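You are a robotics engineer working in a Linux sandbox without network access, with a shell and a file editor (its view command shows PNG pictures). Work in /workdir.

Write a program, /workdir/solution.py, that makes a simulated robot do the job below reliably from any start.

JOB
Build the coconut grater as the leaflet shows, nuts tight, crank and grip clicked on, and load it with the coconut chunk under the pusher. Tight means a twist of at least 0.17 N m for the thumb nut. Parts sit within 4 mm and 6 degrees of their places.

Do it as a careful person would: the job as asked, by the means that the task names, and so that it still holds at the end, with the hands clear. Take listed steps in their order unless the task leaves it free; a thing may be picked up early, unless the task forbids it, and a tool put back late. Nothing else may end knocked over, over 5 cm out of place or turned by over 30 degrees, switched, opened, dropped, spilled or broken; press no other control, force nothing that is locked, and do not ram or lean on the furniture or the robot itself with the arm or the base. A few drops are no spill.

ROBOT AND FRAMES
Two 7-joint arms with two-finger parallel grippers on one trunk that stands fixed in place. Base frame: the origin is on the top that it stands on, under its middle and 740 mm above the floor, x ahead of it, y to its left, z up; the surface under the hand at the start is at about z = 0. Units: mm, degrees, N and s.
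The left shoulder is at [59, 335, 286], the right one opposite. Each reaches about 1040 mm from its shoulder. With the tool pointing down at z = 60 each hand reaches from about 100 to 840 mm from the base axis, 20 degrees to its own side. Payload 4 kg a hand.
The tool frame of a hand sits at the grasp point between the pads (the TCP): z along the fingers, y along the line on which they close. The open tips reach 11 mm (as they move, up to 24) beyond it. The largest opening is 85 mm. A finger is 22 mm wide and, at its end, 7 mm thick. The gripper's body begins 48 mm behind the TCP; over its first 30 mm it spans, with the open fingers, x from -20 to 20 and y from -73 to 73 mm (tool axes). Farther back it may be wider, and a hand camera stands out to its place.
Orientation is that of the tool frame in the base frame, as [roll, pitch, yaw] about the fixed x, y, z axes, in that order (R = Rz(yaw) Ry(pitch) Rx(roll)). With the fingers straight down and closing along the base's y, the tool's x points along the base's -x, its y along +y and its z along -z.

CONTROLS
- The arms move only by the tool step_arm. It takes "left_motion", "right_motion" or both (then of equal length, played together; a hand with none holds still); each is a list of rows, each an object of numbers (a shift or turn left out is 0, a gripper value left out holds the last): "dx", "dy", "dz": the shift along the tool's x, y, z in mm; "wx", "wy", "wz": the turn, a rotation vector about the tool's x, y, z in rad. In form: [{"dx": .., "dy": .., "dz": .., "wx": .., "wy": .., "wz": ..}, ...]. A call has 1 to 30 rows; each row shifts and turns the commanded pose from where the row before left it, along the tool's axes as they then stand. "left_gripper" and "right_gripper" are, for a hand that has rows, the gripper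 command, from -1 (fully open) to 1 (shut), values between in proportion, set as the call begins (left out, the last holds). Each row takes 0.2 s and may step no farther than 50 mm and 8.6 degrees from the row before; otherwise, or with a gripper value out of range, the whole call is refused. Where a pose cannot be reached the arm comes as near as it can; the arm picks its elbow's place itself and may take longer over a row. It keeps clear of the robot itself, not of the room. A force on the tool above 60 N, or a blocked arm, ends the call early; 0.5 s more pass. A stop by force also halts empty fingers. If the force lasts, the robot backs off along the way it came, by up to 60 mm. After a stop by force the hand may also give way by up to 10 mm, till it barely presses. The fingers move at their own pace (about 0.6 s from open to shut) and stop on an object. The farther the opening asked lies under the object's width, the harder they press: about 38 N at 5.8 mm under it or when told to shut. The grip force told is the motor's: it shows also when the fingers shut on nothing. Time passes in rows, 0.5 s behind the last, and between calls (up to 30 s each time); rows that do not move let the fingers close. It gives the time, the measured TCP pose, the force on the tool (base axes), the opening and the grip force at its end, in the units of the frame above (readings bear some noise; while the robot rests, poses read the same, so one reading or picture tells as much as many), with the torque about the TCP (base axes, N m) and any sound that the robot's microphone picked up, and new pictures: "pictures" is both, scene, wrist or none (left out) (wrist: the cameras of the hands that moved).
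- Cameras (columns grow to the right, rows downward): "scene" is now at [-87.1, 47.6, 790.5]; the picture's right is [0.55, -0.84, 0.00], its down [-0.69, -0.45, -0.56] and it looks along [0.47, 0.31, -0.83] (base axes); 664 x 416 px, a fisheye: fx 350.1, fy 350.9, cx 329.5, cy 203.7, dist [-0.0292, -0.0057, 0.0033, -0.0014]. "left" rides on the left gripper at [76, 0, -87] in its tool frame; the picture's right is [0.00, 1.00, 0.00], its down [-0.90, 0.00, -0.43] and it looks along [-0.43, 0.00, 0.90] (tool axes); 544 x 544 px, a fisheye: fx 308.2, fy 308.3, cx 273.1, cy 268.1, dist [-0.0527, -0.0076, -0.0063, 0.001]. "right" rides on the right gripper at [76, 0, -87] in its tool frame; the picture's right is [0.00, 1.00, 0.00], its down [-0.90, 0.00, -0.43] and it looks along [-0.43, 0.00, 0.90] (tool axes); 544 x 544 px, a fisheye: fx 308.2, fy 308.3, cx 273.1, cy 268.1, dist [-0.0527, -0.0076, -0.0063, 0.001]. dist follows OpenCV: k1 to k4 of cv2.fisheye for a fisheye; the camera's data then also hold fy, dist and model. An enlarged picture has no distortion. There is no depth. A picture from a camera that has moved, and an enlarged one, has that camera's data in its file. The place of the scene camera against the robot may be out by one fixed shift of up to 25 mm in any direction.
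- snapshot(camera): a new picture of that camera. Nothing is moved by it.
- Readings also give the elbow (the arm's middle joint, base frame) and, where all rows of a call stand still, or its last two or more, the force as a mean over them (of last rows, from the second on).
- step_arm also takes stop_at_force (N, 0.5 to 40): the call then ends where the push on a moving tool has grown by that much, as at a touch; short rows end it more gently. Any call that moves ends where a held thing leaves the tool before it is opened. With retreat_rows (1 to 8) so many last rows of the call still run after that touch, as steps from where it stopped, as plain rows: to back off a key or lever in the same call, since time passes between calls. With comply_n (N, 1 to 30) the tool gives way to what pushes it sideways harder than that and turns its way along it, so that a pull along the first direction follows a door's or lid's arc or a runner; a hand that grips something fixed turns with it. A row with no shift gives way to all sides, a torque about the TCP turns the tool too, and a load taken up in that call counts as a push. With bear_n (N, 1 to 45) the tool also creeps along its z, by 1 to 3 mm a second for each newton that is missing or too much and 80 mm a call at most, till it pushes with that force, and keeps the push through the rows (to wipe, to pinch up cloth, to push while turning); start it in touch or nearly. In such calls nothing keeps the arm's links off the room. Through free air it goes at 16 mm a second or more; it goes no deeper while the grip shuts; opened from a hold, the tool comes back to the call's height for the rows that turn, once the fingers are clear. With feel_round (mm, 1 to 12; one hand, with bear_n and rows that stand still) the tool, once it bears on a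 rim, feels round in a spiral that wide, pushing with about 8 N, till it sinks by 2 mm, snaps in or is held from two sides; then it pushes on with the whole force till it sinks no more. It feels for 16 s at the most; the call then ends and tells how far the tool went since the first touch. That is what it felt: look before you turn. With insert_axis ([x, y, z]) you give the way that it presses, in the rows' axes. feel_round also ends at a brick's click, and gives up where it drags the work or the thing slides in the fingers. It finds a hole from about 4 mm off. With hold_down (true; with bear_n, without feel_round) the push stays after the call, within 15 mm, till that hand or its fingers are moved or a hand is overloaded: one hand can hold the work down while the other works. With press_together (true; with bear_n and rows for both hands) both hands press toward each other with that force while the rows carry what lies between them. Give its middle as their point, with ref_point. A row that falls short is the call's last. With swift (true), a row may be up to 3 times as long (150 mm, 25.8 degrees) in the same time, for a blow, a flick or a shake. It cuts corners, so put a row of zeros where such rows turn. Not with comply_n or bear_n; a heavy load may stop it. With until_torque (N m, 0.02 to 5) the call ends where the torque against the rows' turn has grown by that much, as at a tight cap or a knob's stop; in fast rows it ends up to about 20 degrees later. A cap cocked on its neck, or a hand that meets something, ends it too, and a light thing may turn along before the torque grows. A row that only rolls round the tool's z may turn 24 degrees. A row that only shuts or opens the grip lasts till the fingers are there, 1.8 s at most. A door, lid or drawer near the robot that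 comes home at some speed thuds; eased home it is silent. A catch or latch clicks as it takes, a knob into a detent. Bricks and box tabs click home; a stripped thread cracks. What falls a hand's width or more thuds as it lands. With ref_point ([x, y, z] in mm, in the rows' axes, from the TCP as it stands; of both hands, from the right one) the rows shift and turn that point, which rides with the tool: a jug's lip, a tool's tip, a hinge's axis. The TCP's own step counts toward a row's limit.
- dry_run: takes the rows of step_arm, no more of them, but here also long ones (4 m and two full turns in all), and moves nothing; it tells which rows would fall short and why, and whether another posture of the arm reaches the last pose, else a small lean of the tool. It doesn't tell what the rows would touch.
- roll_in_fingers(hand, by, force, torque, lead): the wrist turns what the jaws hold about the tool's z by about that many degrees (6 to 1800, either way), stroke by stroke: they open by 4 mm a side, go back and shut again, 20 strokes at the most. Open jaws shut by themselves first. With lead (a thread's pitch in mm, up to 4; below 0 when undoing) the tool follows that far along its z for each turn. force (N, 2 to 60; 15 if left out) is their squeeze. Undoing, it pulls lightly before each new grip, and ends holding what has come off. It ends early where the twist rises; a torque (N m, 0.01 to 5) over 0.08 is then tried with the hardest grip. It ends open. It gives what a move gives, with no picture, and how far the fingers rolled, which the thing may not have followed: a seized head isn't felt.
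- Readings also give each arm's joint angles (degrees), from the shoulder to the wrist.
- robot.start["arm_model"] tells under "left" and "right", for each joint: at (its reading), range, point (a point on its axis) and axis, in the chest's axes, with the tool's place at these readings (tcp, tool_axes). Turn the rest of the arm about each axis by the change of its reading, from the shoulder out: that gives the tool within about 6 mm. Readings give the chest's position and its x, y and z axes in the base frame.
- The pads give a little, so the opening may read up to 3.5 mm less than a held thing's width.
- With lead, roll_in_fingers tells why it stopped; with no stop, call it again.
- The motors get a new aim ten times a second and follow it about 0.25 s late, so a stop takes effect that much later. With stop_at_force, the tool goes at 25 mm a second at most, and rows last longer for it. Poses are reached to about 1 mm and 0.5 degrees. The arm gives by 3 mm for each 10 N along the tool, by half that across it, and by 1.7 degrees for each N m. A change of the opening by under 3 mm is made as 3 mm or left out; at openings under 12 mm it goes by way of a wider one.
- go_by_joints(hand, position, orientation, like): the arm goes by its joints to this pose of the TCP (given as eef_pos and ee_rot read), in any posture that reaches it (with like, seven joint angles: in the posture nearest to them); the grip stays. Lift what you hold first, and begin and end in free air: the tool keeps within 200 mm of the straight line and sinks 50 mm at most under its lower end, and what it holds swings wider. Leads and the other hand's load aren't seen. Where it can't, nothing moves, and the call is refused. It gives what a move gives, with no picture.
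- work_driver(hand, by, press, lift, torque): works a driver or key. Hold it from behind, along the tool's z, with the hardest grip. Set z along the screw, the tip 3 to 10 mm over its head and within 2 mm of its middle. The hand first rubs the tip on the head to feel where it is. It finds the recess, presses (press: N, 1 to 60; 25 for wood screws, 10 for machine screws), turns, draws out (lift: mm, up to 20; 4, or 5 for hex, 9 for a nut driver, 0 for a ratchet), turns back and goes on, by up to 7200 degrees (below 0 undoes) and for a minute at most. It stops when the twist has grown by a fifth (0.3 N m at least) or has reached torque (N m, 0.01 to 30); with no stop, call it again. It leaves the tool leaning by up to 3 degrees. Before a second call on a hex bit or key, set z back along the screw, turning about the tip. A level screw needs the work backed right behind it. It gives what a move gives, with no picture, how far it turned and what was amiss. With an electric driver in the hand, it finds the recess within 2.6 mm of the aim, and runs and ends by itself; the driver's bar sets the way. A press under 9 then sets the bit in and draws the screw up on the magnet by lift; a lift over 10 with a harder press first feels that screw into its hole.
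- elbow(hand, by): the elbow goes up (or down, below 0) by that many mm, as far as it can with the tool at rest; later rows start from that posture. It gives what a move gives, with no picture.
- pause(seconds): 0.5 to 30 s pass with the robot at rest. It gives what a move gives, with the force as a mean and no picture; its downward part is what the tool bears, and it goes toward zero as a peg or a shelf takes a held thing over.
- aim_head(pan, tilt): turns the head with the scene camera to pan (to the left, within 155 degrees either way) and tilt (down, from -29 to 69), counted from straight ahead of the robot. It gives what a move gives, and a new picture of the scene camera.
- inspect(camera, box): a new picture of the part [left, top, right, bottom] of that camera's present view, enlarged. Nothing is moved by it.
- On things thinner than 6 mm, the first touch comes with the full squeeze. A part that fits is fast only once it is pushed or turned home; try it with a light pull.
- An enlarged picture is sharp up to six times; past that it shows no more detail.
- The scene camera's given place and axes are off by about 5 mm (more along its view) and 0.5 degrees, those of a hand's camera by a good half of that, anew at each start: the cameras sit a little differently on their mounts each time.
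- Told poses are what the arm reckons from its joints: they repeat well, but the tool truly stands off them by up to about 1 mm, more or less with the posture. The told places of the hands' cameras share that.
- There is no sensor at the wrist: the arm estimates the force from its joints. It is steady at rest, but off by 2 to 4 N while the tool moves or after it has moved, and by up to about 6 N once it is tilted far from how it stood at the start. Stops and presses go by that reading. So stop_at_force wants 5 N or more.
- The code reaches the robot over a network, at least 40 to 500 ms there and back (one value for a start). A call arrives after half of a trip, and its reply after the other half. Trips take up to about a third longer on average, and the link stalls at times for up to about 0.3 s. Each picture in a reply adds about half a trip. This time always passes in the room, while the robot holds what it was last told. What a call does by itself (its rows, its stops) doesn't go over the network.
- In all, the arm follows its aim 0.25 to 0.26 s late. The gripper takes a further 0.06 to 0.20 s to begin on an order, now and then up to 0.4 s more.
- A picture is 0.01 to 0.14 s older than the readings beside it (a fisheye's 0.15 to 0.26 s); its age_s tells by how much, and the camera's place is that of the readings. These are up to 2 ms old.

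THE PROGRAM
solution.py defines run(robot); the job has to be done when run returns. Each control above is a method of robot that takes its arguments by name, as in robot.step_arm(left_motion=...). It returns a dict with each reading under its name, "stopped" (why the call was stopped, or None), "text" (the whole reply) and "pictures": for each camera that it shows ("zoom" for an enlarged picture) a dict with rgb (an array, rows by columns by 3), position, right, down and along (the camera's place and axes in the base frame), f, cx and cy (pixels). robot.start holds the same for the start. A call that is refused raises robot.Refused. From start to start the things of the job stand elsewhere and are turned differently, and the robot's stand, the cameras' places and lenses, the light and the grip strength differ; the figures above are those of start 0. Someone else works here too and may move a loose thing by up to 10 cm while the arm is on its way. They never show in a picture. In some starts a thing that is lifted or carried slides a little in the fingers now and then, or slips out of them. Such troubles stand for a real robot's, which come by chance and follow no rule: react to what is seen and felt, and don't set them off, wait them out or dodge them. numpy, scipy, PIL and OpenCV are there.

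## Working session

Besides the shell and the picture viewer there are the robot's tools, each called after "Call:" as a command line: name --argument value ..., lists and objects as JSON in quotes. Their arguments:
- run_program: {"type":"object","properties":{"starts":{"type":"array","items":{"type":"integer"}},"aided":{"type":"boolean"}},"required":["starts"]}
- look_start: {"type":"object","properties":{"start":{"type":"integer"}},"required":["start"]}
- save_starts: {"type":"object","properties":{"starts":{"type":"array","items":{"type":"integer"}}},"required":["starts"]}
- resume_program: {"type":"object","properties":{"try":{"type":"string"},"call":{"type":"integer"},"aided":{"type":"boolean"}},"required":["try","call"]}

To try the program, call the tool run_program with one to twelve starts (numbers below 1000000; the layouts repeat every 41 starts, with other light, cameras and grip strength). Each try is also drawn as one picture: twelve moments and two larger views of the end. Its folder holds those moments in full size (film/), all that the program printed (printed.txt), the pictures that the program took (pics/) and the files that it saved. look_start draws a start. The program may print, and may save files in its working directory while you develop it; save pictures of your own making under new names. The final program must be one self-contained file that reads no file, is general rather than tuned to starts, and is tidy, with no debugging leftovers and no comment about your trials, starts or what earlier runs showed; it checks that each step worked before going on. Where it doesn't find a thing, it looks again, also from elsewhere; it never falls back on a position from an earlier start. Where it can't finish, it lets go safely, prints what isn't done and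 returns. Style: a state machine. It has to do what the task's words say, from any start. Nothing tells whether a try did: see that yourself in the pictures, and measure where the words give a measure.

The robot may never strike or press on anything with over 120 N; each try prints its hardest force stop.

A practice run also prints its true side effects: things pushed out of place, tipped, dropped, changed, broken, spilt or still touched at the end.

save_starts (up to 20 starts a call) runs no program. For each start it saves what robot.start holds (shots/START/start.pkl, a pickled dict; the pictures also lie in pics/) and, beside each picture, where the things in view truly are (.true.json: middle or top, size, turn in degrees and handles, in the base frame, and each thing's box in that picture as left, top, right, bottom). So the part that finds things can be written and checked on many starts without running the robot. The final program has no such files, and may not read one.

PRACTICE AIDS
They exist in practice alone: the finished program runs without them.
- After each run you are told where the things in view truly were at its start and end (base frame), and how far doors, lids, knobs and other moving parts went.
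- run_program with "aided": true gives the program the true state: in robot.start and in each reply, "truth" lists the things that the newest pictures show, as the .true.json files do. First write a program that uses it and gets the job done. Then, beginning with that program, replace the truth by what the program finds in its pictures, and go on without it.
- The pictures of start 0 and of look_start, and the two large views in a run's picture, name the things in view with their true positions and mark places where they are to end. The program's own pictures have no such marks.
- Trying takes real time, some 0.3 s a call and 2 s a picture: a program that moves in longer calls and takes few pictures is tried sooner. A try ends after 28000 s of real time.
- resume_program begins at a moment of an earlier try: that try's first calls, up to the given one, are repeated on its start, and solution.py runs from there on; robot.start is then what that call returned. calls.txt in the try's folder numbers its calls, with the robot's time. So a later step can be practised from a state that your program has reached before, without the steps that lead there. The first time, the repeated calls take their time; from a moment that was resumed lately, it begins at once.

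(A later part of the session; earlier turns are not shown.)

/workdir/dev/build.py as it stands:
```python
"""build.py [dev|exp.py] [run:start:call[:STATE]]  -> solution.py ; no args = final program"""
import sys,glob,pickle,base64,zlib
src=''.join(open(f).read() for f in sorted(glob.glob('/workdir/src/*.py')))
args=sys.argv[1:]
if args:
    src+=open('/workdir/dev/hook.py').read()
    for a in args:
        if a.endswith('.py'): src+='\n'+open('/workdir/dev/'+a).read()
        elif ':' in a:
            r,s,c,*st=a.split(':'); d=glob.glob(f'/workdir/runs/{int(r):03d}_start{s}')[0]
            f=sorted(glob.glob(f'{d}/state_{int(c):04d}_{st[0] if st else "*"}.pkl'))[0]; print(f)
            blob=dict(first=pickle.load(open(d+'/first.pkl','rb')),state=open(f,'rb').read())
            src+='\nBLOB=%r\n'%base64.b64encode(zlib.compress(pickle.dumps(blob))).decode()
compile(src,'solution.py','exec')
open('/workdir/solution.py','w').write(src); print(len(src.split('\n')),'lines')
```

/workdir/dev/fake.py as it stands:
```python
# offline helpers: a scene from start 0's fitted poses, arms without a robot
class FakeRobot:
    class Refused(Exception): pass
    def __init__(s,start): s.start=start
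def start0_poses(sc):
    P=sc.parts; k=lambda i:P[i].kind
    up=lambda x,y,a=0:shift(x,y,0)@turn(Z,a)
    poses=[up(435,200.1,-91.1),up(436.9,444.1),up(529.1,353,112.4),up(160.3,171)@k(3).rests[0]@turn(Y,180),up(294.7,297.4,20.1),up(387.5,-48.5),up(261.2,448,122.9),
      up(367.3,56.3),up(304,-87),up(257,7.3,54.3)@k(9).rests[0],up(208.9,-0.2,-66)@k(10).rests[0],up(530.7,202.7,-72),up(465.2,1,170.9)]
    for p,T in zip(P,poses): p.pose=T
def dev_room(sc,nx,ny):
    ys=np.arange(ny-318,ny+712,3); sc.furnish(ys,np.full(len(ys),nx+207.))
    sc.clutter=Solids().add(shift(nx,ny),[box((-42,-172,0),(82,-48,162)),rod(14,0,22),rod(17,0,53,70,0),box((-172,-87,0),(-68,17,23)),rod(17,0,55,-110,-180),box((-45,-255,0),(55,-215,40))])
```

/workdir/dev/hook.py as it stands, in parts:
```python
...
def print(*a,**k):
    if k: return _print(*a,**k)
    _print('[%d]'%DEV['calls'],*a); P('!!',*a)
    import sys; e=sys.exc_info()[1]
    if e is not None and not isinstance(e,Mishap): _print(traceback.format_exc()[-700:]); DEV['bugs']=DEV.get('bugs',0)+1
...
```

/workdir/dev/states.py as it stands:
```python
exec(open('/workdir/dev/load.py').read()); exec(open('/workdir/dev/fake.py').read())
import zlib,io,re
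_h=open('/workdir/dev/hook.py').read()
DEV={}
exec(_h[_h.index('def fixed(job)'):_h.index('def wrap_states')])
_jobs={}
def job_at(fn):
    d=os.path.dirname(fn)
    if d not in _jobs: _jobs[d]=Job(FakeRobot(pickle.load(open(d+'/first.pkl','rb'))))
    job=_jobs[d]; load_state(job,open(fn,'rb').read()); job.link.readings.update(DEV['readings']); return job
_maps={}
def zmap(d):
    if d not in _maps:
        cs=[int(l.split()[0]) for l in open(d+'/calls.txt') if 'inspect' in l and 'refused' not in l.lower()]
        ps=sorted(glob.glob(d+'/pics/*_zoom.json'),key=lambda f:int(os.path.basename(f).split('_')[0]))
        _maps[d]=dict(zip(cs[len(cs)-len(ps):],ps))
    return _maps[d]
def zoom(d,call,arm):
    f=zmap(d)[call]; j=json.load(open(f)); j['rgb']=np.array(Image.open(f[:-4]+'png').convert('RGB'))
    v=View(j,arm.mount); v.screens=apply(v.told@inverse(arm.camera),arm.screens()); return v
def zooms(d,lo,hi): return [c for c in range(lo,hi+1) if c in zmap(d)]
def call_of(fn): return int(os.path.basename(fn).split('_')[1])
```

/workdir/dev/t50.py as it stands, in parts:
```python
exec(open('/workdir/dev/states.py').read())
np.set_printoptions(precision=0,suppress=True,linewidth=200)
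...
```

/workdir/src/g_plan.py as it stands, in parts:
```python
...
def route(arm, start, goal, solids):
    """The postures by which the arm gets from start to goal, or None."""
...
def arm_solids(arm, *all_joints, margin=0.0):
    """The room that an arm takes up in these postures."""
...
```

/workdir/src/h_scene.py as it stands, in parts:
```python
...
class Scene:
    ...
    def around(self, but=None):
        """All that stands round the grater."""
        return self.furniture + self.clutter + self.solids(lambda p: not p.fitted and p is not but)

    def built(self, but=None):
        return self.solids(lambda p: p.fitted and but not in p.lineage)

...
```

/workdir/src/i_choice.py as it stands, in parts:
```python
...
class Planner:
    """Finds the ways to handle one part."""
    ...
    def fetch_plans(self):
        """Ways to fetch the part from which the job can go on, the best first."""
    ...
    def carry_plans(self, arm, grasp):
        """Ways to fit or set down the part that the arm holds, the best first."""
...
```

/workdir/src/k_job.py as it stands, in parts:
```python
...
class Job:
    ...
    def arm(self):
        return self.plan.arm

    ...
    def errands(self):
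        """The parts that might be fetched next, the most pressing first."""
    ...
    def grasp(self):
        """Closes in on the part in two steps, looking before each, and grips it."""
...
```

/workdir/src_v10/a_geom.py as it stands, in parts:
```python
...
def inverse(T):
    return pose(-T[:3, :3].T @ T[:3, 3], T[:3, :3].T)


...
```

```bash
cd /workdir && cat src/g_plan.py src/j_body.py
```

```text
# ----------------------------------------------------------------------------
# Postures for a path of the tool, and the way from posture to posture.
# ----------------------------------------------------------------------------

@dataclass
class Postures:
    """Postures from which an arm can follow paths: which path, the joints at its ends, the price."""
    path: np.ndarray
    first: np.ndarray
    last: np.ndarray
    price: np.ndarray


def sweep(paths, stride=14.0):
    """Paths (count, keys, 4, 4) with poses added between their keys, which differ little in turn."""
    legs = []
    for k in range(paths.shape[1] - 1):
        A, B = paths[:, k, None], paths[:, k + 1, None]
        count = math.ceil(np.linalg.norm((B - A)[..., :3, 3], axis=-1).max() / stride) + 1
        legs.append(A + np.linspace(0, 1, count)[:, None, None] * (B - A))
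    return np.concatenate(legs, 1)


def placed(spheres, tools):
    return spheres[:, :3] @ np.swapaxes(tools[..., :3, :3], -1, -2) + tools[..., None, :3, 3]


def room_for(paths, spheres, solids):
    """The least clearance of spheres that ride along each path."""
    centres = placed(spheres, sweep(paths))
    return solids.clearance(centres.reshape(-1, len(spheres), 3), spheres[:, 3], 25).reshape(len(paths), -1).min(1)


def above_table(paths, spheres):
    return (placed(spheres, paths)[..., 2] - spheres[:, 3]).min((1, 2))


def arm_clearance(chain, tools, links, solids):
    """How far the links are from the room and the table, and the hand from the upper arm."""
    hand = placed(np.array([(0, 0, -20, 0), (0, 0, -120, 0), (70, 0, -130, 0)]), tools)
    own = np.linalg.norm(hand[:, :, None] - links[:, None, :3], axis=3).min((1, 2)) - 125
    return np.minimum.reduce([solids.clearance(links, chain.radii), (links[..., 2] - chain.radii).min(1), own])


def postures(arm, paths, prices, solids, most):
    """Finds and prices the postures for the cheapest paths."""
    chain, prices = arm.chain, np.where(arm.shuns(paths).any(1), np.inf, prices)
    chosen = np.argsort(prices)[:most]
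    chosen = chosen[np.isfinite(prices[chosen])]
    if not len(chosen):
        return Postures(chosen, np.zeros((0, 7)), np.zeros((0, 7)), np.zeros(0))
    index, joints = chain.seeds(paths[chosen, 0])
    path, first, price = chosen[index], None, np.zeros(len(index))
    for k in range(paths.shape[1] if len(path) else 0):
        joints, arrived, links = chain.track(joints, paths[path, k])
        here = chain.strain(joints) + crowding(arm_clearance(chain, paths[path, k], links, solids) - 8, 45)
        price = np.maximum(price, np.where(arrived & (chain.margin(joints) > 6), here, np.inf))
        first = joints if first is None else first
    good = np.isfinite(price)
    return Postures(path[good], (joints if first is None else first)[good], joints[good], price[good] + prices[path[good]])


def effort(a, b):
    """A price for the joint travel from each of the postures a to each of b."""
    return (np.abs(a[:, None] - b) * (1.0, 1.0, 0.8, 0.8, 0.4, 0.5, 0.25)).sum(2) * 0.3


def room_in(arm, joints, solids):
    """The room that the arm, its hand and its load have in each of the postures, and the tool's poses there."""
    chain, spheres = arm.chain, arm.spheres()
    tools, points, _ = chain.forward(joints)
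    centres = placed(spheres, tools)
    return np.minimum.reduce([solids.clearance(centres, spheres[:, 3]), (centres[..., 2] - spheres[:, 3]).min(1),
                              arm_clearance(chain, tools, chain.link_spheres(points), solids)]), tools


def leg_prices(arm, starts, ends, solids):
    """Prices moves of the joints from starts to ends; one that the robot would not make directly is barred."""
    count = int(np.clip(np.abs(ends - starts).max() * 10, 8, 30))
    shares = np.linspace(0, 1, count)[:, None]
    clearance, tools = room_in(arm, (starts[:, None] + shares * (ends - starts)[:, None]).reshape(-1, 7), solids)
    clearance = clearance.reshape(len(starts), count)
    at_ends = clearance[:, :1] + shares.T * (clearance[:, -1:] - clearance[:, :1])
    needed = np.minimum(at_ends - 5, 20)
    way = tools[:, :3, 3].reshape(len(starts), count, 3)
    stray = np.linalg.norm(way - (way[:, :1] + shares * (way[:, -1:] - way[:, :1])), axis=2).max(1)
    sink = np.minimum(way[:, 0, 2], way[:, -1, 2]) - way[..., 2].min(1)
    price = 1 + 0.3 * np.abs(ends - starts).max(1) + 6 * (np.maximum(1 - clearance / 50, 0) ** 2).mean(1)
    return np.where((clearance > needed).all(1) & (stray < 170) & (sink < 35), price, np.inf)


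def steps_off(tool, length):
    """Poses a short straight way off the tool's: up, back along the fingers, and all round."""
    ways = [Z, -tool[:3, 2]] + [unit(level(angle) + rise * Z) for angle in range(0, 360, 45) for rise in (0, 1)]
    return np.array([moved(tool, length * way) for way in ways])


def forecourts(arm, posture, solids):
    """The few postures close to this one that are easiest to get to and have the most room."""
    ends = steps_off(arm.tool_at(posture), 80)
    starts = np.tile(posture, (len(ends), 1))
    found, arrived, _ = arm.chain.track(starts, ends, 8)
    prices = leg_prices(arm, starts, found, solids) + crowding(room_in(arm, found, solids)[0], 60) - 0.003 * ends[:, 2, 3]
    return found[np.argsort(np.where(arrived, prices, np.inf))[:3]]


def waypoints(arm, start, goal, solids):
    """Free postures between two others: close to them, or with the hand raised or drawn toward the middle of the room."""
    chain = arm.chain
    shares = np.linspace(0, 1, 5)[:, None]
    joints = start + shares * (goal - start)
    tools = chain.forward(joints)[0]
    line = tools[0, :3, 3] + shares * (tools[-1, :3, 3] - tools[0, :3, 3])
    middle = np.array([360, 0.45 * chain.points[0, 1], 430])
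    raised = np.column_stack([line[:, :2], np.maximum(line[:, 2] + 90, 350)])
    targets = np.tile(tools, (3, 1, 1))
    targets[:, :3, 3] = np.concatenate([raised, (raised + middle) / 2, np.tile(middle, (5, 1))])
    found, arrived, _ = chain.track(np.tile(joints, (3, 1)), targets, 8)
    found = np.concatenate([joints[1:-1], found[arrived], forecourts(arm, start, solids), forecourts(arm, goal, solids)])
    return found[(chain.margin(found) > 8) & (room_in(arm, found, solids)[0] > 15)]


def route(arm, start, goal, solids):
    """The postures by which the arm gets from start to goal, or None."""
    if leg_prices(arm, start[None], goal[None], solids)[0] < 3.2:
        return [goal]
    nodes = np.concatenate([start[None], waypoints(arm, start, goal, solids), goal[None]])
    prices = np.full((len(nodes),) * 2, np.inf)
    prices[0, 1:] = leg_prices(arm, np.tile(start, (len(nodes) - 1, 1)), nodes[1:], solids)
    prices[:-1, -1] = leg_prices(arm, nodes[:-1], np.tile(goal, (len(nodes) - 1, 1)), solids)
    if min(prices[0, -1], (prices[0] + prices[:, -1]).min()) > 6:
        for k in range(1, len(nodes) - 1):
            prices[k, 1:-1] = leg_prices(arm, np.tile(nodes[k], (len(nodes) - 2, 1)), nodes[1:-1], solids)
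    totals, before = dijkstra(np.where(np.isfinite(prices), prices, 0), indices=0, return_predecessors=True)
    if not np.isfinite(totals[-1]):
        return None
    way = [len(nodes) - 1]
    while before[way[0]] > 0:
        way.insert(0, before[way[0]])
    return list(nodes[way])


def room_toward(arm, ends, solids, begin=0.0):
    """The room that the arm keeps on short straight moves of its tool, from a share of the way on."""
    joints, arrived, links = arm.chain.track(np.tile(arm.joints, (len(ends), 1)), ends, 6)
    paths, spheres = np.stack([arm.tool + begin * (ends - arm.tool), ends], 1), arm.spheres()
    room = np.minimum.reduce([room_for(paths, spheres, solids), above_table(paths, spheres),
                              arm_clearance(arm.chain, ends, links, solids)])
    return np.where(arrived & (arm.chain.margin(joints) > 6), room, -np.inf)


def peek(arm, part, solids):
    """A pose close by from which the camera sees the host's peg, past the fingers and the part in them."""
    middle = part.host.pose @ shift(*part.peg_middle) @ swing(Z, part.way)
    spots = apply(middle, [12 * level(a) + z * part.travel * Z for a in range(0, 360, 45) for z in (-0.5, 0, 0.5)])
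    screens = np.concatenate([arm.screens(), apply(part.held, part.kind.shape.triangles)])
    offsets = np.array([(x, y, 0) for x in (0, -30, -60) for y in (0, 35, -35, 70, -70)])
    tools = np.array([arm.tool @ shift(*offset) for offset in offsets])
    room = room_toward(arm, tools, solids)
    merit = np.where(room >= min(room[0], 8) - 1, -0.001 * np.linalg.norm(offsets, axis=1), -np.inf)
    for k, T in enumerate(tools):
        camera = T @ arm.camera
        ray = middle[:3, 3] - camera[:3, 3]
        merit[k] += unhidden(apply(inverse(T), spots), arm.camera[:3, 3], screens).mean() \
            - 0.003 * angle_between(ray, -Z) - (angle_between(ray, camera[:3, 2]) > 40)
    return tools[merit.argmax()]


def vantages(arm, target, distance, slants):
    """Tool poses from which the camera sees a point clear of the fingers, priced by how far off the slants they are."""
    ways = [Z] + [apply(turn(level(a), tilt), Z) for tilt in (15, 30, 45, 58) for a in range(0, 360, 30)]
    tools = [tool_pose(target + distance * way, -way, level(roll)) @ turn(X, -19) @ inverse(arm.camera)
             for way in ways for roll in range(0, 360, 45)]
    return np.array(tools), np.repeat([(min(angle_between(way, s) for s in slants) / 15) ** 2 for way in ways], 8)


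def arm_solids(arm, *all_joints, margin=0.0):
    """The room that an arm takes up in these postures."""
    chain = arm.chain
    hand = np.array([(0, 0, -5, 36), (0, 34, -62, 40), (0, -34, -62, 40), (0, 0, -115, 52), (0, 0, -160, 52),
                     (85, 0, -104, 32), (64, 0, -158, 52)], float)
    tools, points, _ = chain.forward(np.array(all_joints))
    centres = np.concatenate([chain.link_spheres(points), placed(hand, tools)], 1)
    radii = np.concatenate([chain.radii, hand[:, 3]]) + margin
    return Solids(balls=[np.append(centre, radius) for posture in centres for centre, radius in zip(posture, radii)])


# ----------------------------------------------------------------------------
# The two arms moving about, and looking for the parts.
# ----------------------------------------------------------------------------

class Body:
    def __init__(self, robot, scene):
        self.link, self.scene = Link(robot), scene
        self.arms = [Arm(self.link, side) for side in ('left', 'right')]

    def other(self, arm):
        return self.arms[arm is self.arms[0]]

    def travel(self, arm, joints):
        """Takes the arm to a posture, if there is a way; after a refusal in other legs, and farther from the other arm."""
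        other = self.other(arm)
        for attempt in range(3):
            if np.abs(arm.joints - joints).max() < 0.01:
                return True
            solids = self.scene.around() + self.scene.built() + arm_solids(other, other.joints, margin=35 * attempt)
            way = route(arm, arm.joints, joints, solids)
            if way is None and self.edge_away(arm, solids):
                way = route(arm, arm.joints, joints, solids)
            if way is None:
                return False
            if all(arm.go(posture, attempt) for posture in way):
                return True
            if other.resting and np.array_equal(arm.balked, joints) and joints is not arm.rest:
                arm.shunned.append(arm.tool_at(joints))
                return False
        return False

    def edge_away(self, arm, solids):
        """Moves a hemmed-in hand a short straight way to where it has more room; tells whether it did."""
        ends = steps_off(arm.tool, 70)
        here = room_toward(arm, arm.tool[None], solids)[0]
        room = np.where(room_toward(arm, ends, solids) > min(here, 5) - 1, room_toward(arm, ends, solids, 0.8), -np.inf)
        if not room.max() > here + 5:
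            return False
        arm.feel(ends[room.argmax()], 15)
        return True

    def park(self, arm):
        return arm.resting or self.travel(arm, arm.rest)

    def park_both(self):
        return all([self.park(arm) for arm in self.arms + self.arms[:1]][1:])

    def reach(self, arm, joints):
        """Parks the other arm and takes this one to a posture, by way of its own rest if need be."""
        if arm.shuns(arm.tool_at(joints)) or not (self.park(self.other(arm)) or self.park_both()):
            return False
        if self.travel(arm, joints):
            return True
        return not (arm.resting or arm.shuns(arm.tool_at(joints))) and self.park(arm) and self.travel(arm, joints)

    def see(self, target, distance, slants):
        """Brings a hand's camera to where it sees a point from about one of the slants; gives that arm."""
        solids, choices = self.scene.around() + self.scene.built(), []
        for arm in self.arms:
            other = self.other(arm)
            tools, prices = vantages(arm, target, distance, slants)
            prices = prices + crowding(room_for(np.stack([tools, tools], 1), arm.spheres(), solids) - 5, 20)
            found = postures(arm, tools[:, None], prices, solids + arm_solids(other, other.rest), 200)
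            totals = found.price + effort(arm.joints[None], found.first)[0] + (0 if other.resting else 1)
            choices += [(totals[k], arm, found.first[k]) for k in np.argsort(totals)[:3]]
        return next((arm for _, arm, joints in sorted(choices, key=lambda c: c[0]) if self.reach(arm, joints)), None)


class Scout:
    """Finds the parts on the table."""

    FAIR, SURE = 0.66, 0.92

    def __init__(self, body, scene):
        self.body, self.scene = body, scene
        self.sightings = []

    def overview(self, arm):
        other = self.body.other(arm)
        return Overview(arm.look_wide(), (STAND + arm_solids(other, other.joints)).hulls())

    def look_over(self, target, distance, slant, all_rests=False):
        """Looks for the missing parts round a point, enlarging each thing that is not yet known."""
        scene = self.scene
        arm = self.body.see(target, distance, [slant])
        if arm is None:
            return None
        overview, tried = self.overview(arm), []
        kinds = dict.fromkeys(scene.appearance(part) for part in scene.parts if part.lost)
        wanted = [(kind, rest) for kind in kinds for rest in kind.rests[:None if all_rests else kind.usual]]
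        for _ in range(20):
            known = [part.corners() for part in scene.parts if part.known] + \
                    [apply(s.pose, s.kind.shape.corners) for s in self.sightings if s.merit > self.SURE]
            blob = next((b for b in overview.blobs(scene.area, known) if np.linalg.norm(b.mean(0) - target) < 0.57 * distance
                         and all(np.linalg.norm(b.mean(0) - middle) > 6 for middle in tried)), None)
            if blob is None:
                break
            tried.append(blob.mean(0))
            self.examine(arm, blob, wanted)
        return overview

    def look_over_plate(self, slant):
        """Looks whether a missing part has fallen on the base's plate."""
        scene = self.scene
        arm = self.body.see(scene.base.middle, 340, [slant])
        if arm is None:
            return
        view = arm.look(scene.base.corners())
        known = [apply(part.pose, piece.vertices) for part in scene.parts[1:] if part.known
                 for piece in part.kind.shape.pieces if len(piece.vertices)]
        wanted = [(part.kind, rest) for part in scene.parts if part.lost for rest in part.kind.rests]
        for blob in plate_blobs(view, scene.base.pose, known):
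            self.examine(arm, blob, wanted)

    def examine(self, arm, blob, wanted):
        view = arm.look(np.concatenate([blob + 14 * level(angle) for angle in range(0, 360, 90)]))
        sighting = recognise(view, blob, wanted)
        if sighting and sighting.merit > self.FAIR:
            self.sightings.append(sighting)

    def assign(self):
        """Takes the best sightings for the missing parts; tells whether there was any."""
        scene, found = self.scene, False
        for sighting in sorted(self.sightings, key=lambda s: -s.merit):
            part = next((p for p in scene.parts if p.lost and p.kind.label == sighting.kind.label), None)
            if part is None:
                continue
            decoys = [decoy for decoy in scene.decoys if decoy.kind is part.kind and sighting.clashes(decoy)]
            if not any(sighting.clashes(p) for p in scene.parts if p.known) and (sighting.merit > self.SURE or not decoys):
                self.sightings.remove(sighting)
                scene.decoys = [decoy for decoy in scene.decoys if decoy not in decoys]
                part.doubtful = bool(sighting.merit < self.SURE or sighting.rivals or part.kind.twin or part is scene.base)
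                scene.move(part, sighting.pose)
                part.rivals, part.lost, part.checked, found = sighting.rivals, False, False, True
        if found:
            scene.sort_clutter()
        return found

    def study(self, part):
        """Looks closely, and aslant, whether a part is what it was taken for and which way round it lies."""
        kind, poses = self.scene.appearance(part), [part.pose, *part.rivals]
        slants = [apply(turn(level(a), 38 if part.rivals else 25), Z) for a in range(0, 360, 90)]
        if kind.twin:
            slants = unit(kind.twin[1]) @ part.pose[:3, :3].T
        merit = votes = 0.0

        def refined(T):
            found, score = locate([view], kind.shape, T, on_table(kind, T, 4, 5))
            return Sighting(kind, found if score > 0.6 * kind.par else T, merit_of(view, kind, found, score))

        for _ in range(3 if kind.twin else 2):
            arm = self.body.see(part.middle, 250 + 0.8 * kind.shape.radius, slants)
            if arm is None:
                return True
            view = arm.look(np.concatenate([apply(T, kind.shape.corners) for T in poses]))
            view = self.scene.screened(view, *self.scene.group(part))
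            pair = [max(map(refined, poses), key=lambda sighting: sighting.merit)]
            if kind.twin:
                pair.append(refined(pair[0].pose @ kind.twin[0]))
            votes += preference(view, kind, pair[0].pose, pair[1].pose) if kind.twin else 100
            merit, poses = max(merit, *(sighting.merit for sighting in pair)), [pair[0].pose]
            if merit > 0.85 and abs(votes) > 20:
                break
            slants = [s for s in slants if angle_between(s, view.eye - part.middle) > 30] or slants
        self.scene.move(part, pair[0 if votes > 0 else 1].pose)
        return merit > 0.75
```

```bash
cd /workdir && cat dev/t52.py; sleep 200; cat /tmp/t17_a.txt
```

```text
exec(open('/workdir/dev/load.py').read())
np.set_printoptions(precision=2,suppress=True,linewidth=200)
for name,k in make_kinds().items():
    if name=='base': continue
    V=np.concatenate([p.vertices for p in k.shape.pieces if len(p.vertices)]); 
    vol=0;m=np.zeros(3)
    for p in k.shape.pieces:
        if len(p.faces)==0: continue
        t=p.vertices[p.faces]; v=np.einsum('ij,ij->i',t[:,0],np.cross(t[:,1],t[:,2]))/6
        if abs(v.sum())<1: continue
        vol+=abs(v.sum()); m+=np.sign(v.sum())*(v[:,None]*t.sum(1)/4).sum(0)
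    c=m/vol; H=V[ConvexHull(V).vertices]-c
    rng=np.random.default_rng(0); D=unit(rng.normal(size=(1500,3)))
    for it,st in enumerate([0.06]*80+[0.02]*60+[0.005]*60):
        C=unit(D[:,None]+st*rng.normal(size=(len(D),10,3))); C[:,0]=D
        h=(C@H.T).max(2); D=C[np.arange(len(D)),h.argmin(1)]
    if k.turned: D=np.stack([np.hypot(D[:,0],D[:,1]),0*D[:,0],D[:,2]],1)
    out=[]
    while len(D):
        near=(D@D[:200].T>0.99); j=near.sum(0).argmax(); d=unit(D[near[:,j]].mean(0))
        if near[:,j].sum()>8: out.append('%s %d%%'%(d,near[:,j].sum()/15))
        D=D[~near[:,j]]
    print(name,'com',c,'\n   ','; '.join(out),'\n    have',[(-r[2,:3]).round(2).tolist() for r in k.rests])
 2 l1 l1 r4 r3 r2 r5 r2 r2 r8 [grip l11] r6 l1 l2 22s
 9 BASE(40,24:inf>1) l1 r2 r3 r4 r2 l3 r1 l2 r3 r3 l2 l1 17s
14 BASE(40,24:inf>1 blocked) l1 l1 l2 r2 r1 r4 [nut r13] l2 l1 r2 r2 r7 l1 21s
19 l1 l1 l2 r2 l4 r4 r3 l2 l8 l5 r2 r9 11s
18 l2 l1 r3 l3 r2 r2 l2 l1 r2 r10 l2 l2 9s
16 l1 l1 r3 l4 r1 l3 l2 l2 r9 r3 l2 l2 9s
 0 l1 l1 r3 r2 r1 l3 l2 l1 r2 r8 l4 l1 9s
20 l1 l1 r4 r2 r1 l5 r2 l2 [crank r9] r3 [grip r10] r2 l4 l2 28s
21 l1 l1 [drum* l8] r2 l2 r2 r3 l2 l2 [crank r9] r3 r3 r5 l2 25s
23 l1 l4 r10 l2 r2 l6 l2 [nut l10] l3 r7 r3 r3 l2 13s
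24 l1 l1 r20 l1 r2 l4 l1 r7 r2 r3 l1 l2 12s
```

```bash
cd /workdir && cat > dev/t53.py <<'EOF'
exec(open('/workdir/dev/states.py').read())
def carry_check(fn):
    job=job_at(fn); part,arm,grasp=job.part,job.arm,job.plan.grasp
    t=time.time()
    plans=Planner(job.scene,part,job.arms).carry_plans(arm,replace(grasp,tool=inverse(part.held),fitting=grasp.fitting))
    other=job.body.other(arm)
    solids=job.scene.around()+job.scene.built()+arm_solids(other,other.joints)
    print(fn,part.kind.label,len(plans),'plans %.1fs'%(time.time()-t))
    for p in plans[:4]:
        t=time.time(); w=route(arm,arm.joints,p.first,solids)
        print('   spot' if p.spot is not None else '   fit','%.1f'%p.price,None if w is None else len(w),'%.1fs'%(time.time()-t))
for fn in sys.argv[1:]:
    if 'CARRY' in fn: carry_check(fn)
    else:
        job=job_at(fn); t=time.time()
        for part in job.errands():
            plans=Planner(job.scene,part,job.arms).fetch_plans(); print(fn,part.kind.label,len(plans),'%.1fs'%(time.time()-t))
            if plans: break
EOF
ls runs/048_start1/ | grep CARRY | tail -5; ls runs/048_start2/ | grep CARRY | tail -5;  ls runs/048_start19/ | grep CARRY | tail -5; OMP_NUM_THREADS=1 python3 dev/t53.py runs/048_start1/state_0542_CARRY.pkl runs/048_start18/state_0179_CHOOSE.pkl $(ls runs/048_start2/state_*CARRY.pkl | tail -1) $(ls runs/048_start19/state_*CARRY.pkl | tail -1); cat /tmp/t17_a.txt | tail -4
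```

```text
state_0548_CARRY.pkl
state_0549_CARRY.pkl
state_0550_CARRY.pkl
state_0604_CARRY.pkl
state_0629_CARRY.pkl
state_0603_CARRY.pkl
state_0616_CARRY.pkl
state_0620_CARRY.pkl
state_0630_CARRY.pkl
state_0637_CARRY.pkl
state_0544_CARRY.pkl
state_0545_CARRY.pkl
state_0546_CARRY.pkl
state_0547_CARRY.pkl
state_0548_CARRY.pkl
runs/048_start1/state_0542_CARRY.pkl crank grip 4 plans 0.1s
   fit 3.0 3 0.3s
   fit 3.2 3 0.3s
   fit 5.8 3 0.3s
   fit 5.8 3 0.3s
runs/048_start18/state_0179_CHOOSE.pkl post 32 4.0s
runs/048_start2/state_0637_CARRY.pkl crank grip 1 plans 0.1s
   fit 6.2 None 0.1s
runs/048_start19/state_0548_CARRY.pkl crank 2 plans 2.9s
   fit 14.2 None 0.3s
   fit 15.8 None 0.3s
23 l1 l4 r10 l2 r2 l6 l2 [nut l10] l3 r7 r3 r3 l2 13s
24 l1 l1 r20 l1 r2 l4 l1 r7 r2 r3 l1 l2 12s
25 l1 l1 [pin l19] l13 l2 l5 l2 [nut r9] l1 l2 l3 [grip r10] l3 r4 l1 31s
26 l1 r3 r2 l1 r5 l2 l2 l2 r3 l7 l5 r2 8s
```

```bash
cd /workdir && cat /tmp/t17_a.txt | tail -2; cp -r src src_v11 && python3 dev/build.py dev
```

```text
25 l1 l1 [pin l19] l13 l2 l5 l2 [nut r9] l1 l2 l3 [grip r10] l3 r4 l1 31s
26 l1 r3 r2 l1 r5 l2 l2 l2 r3 l7 l5 r2 8s
2967 lines
```

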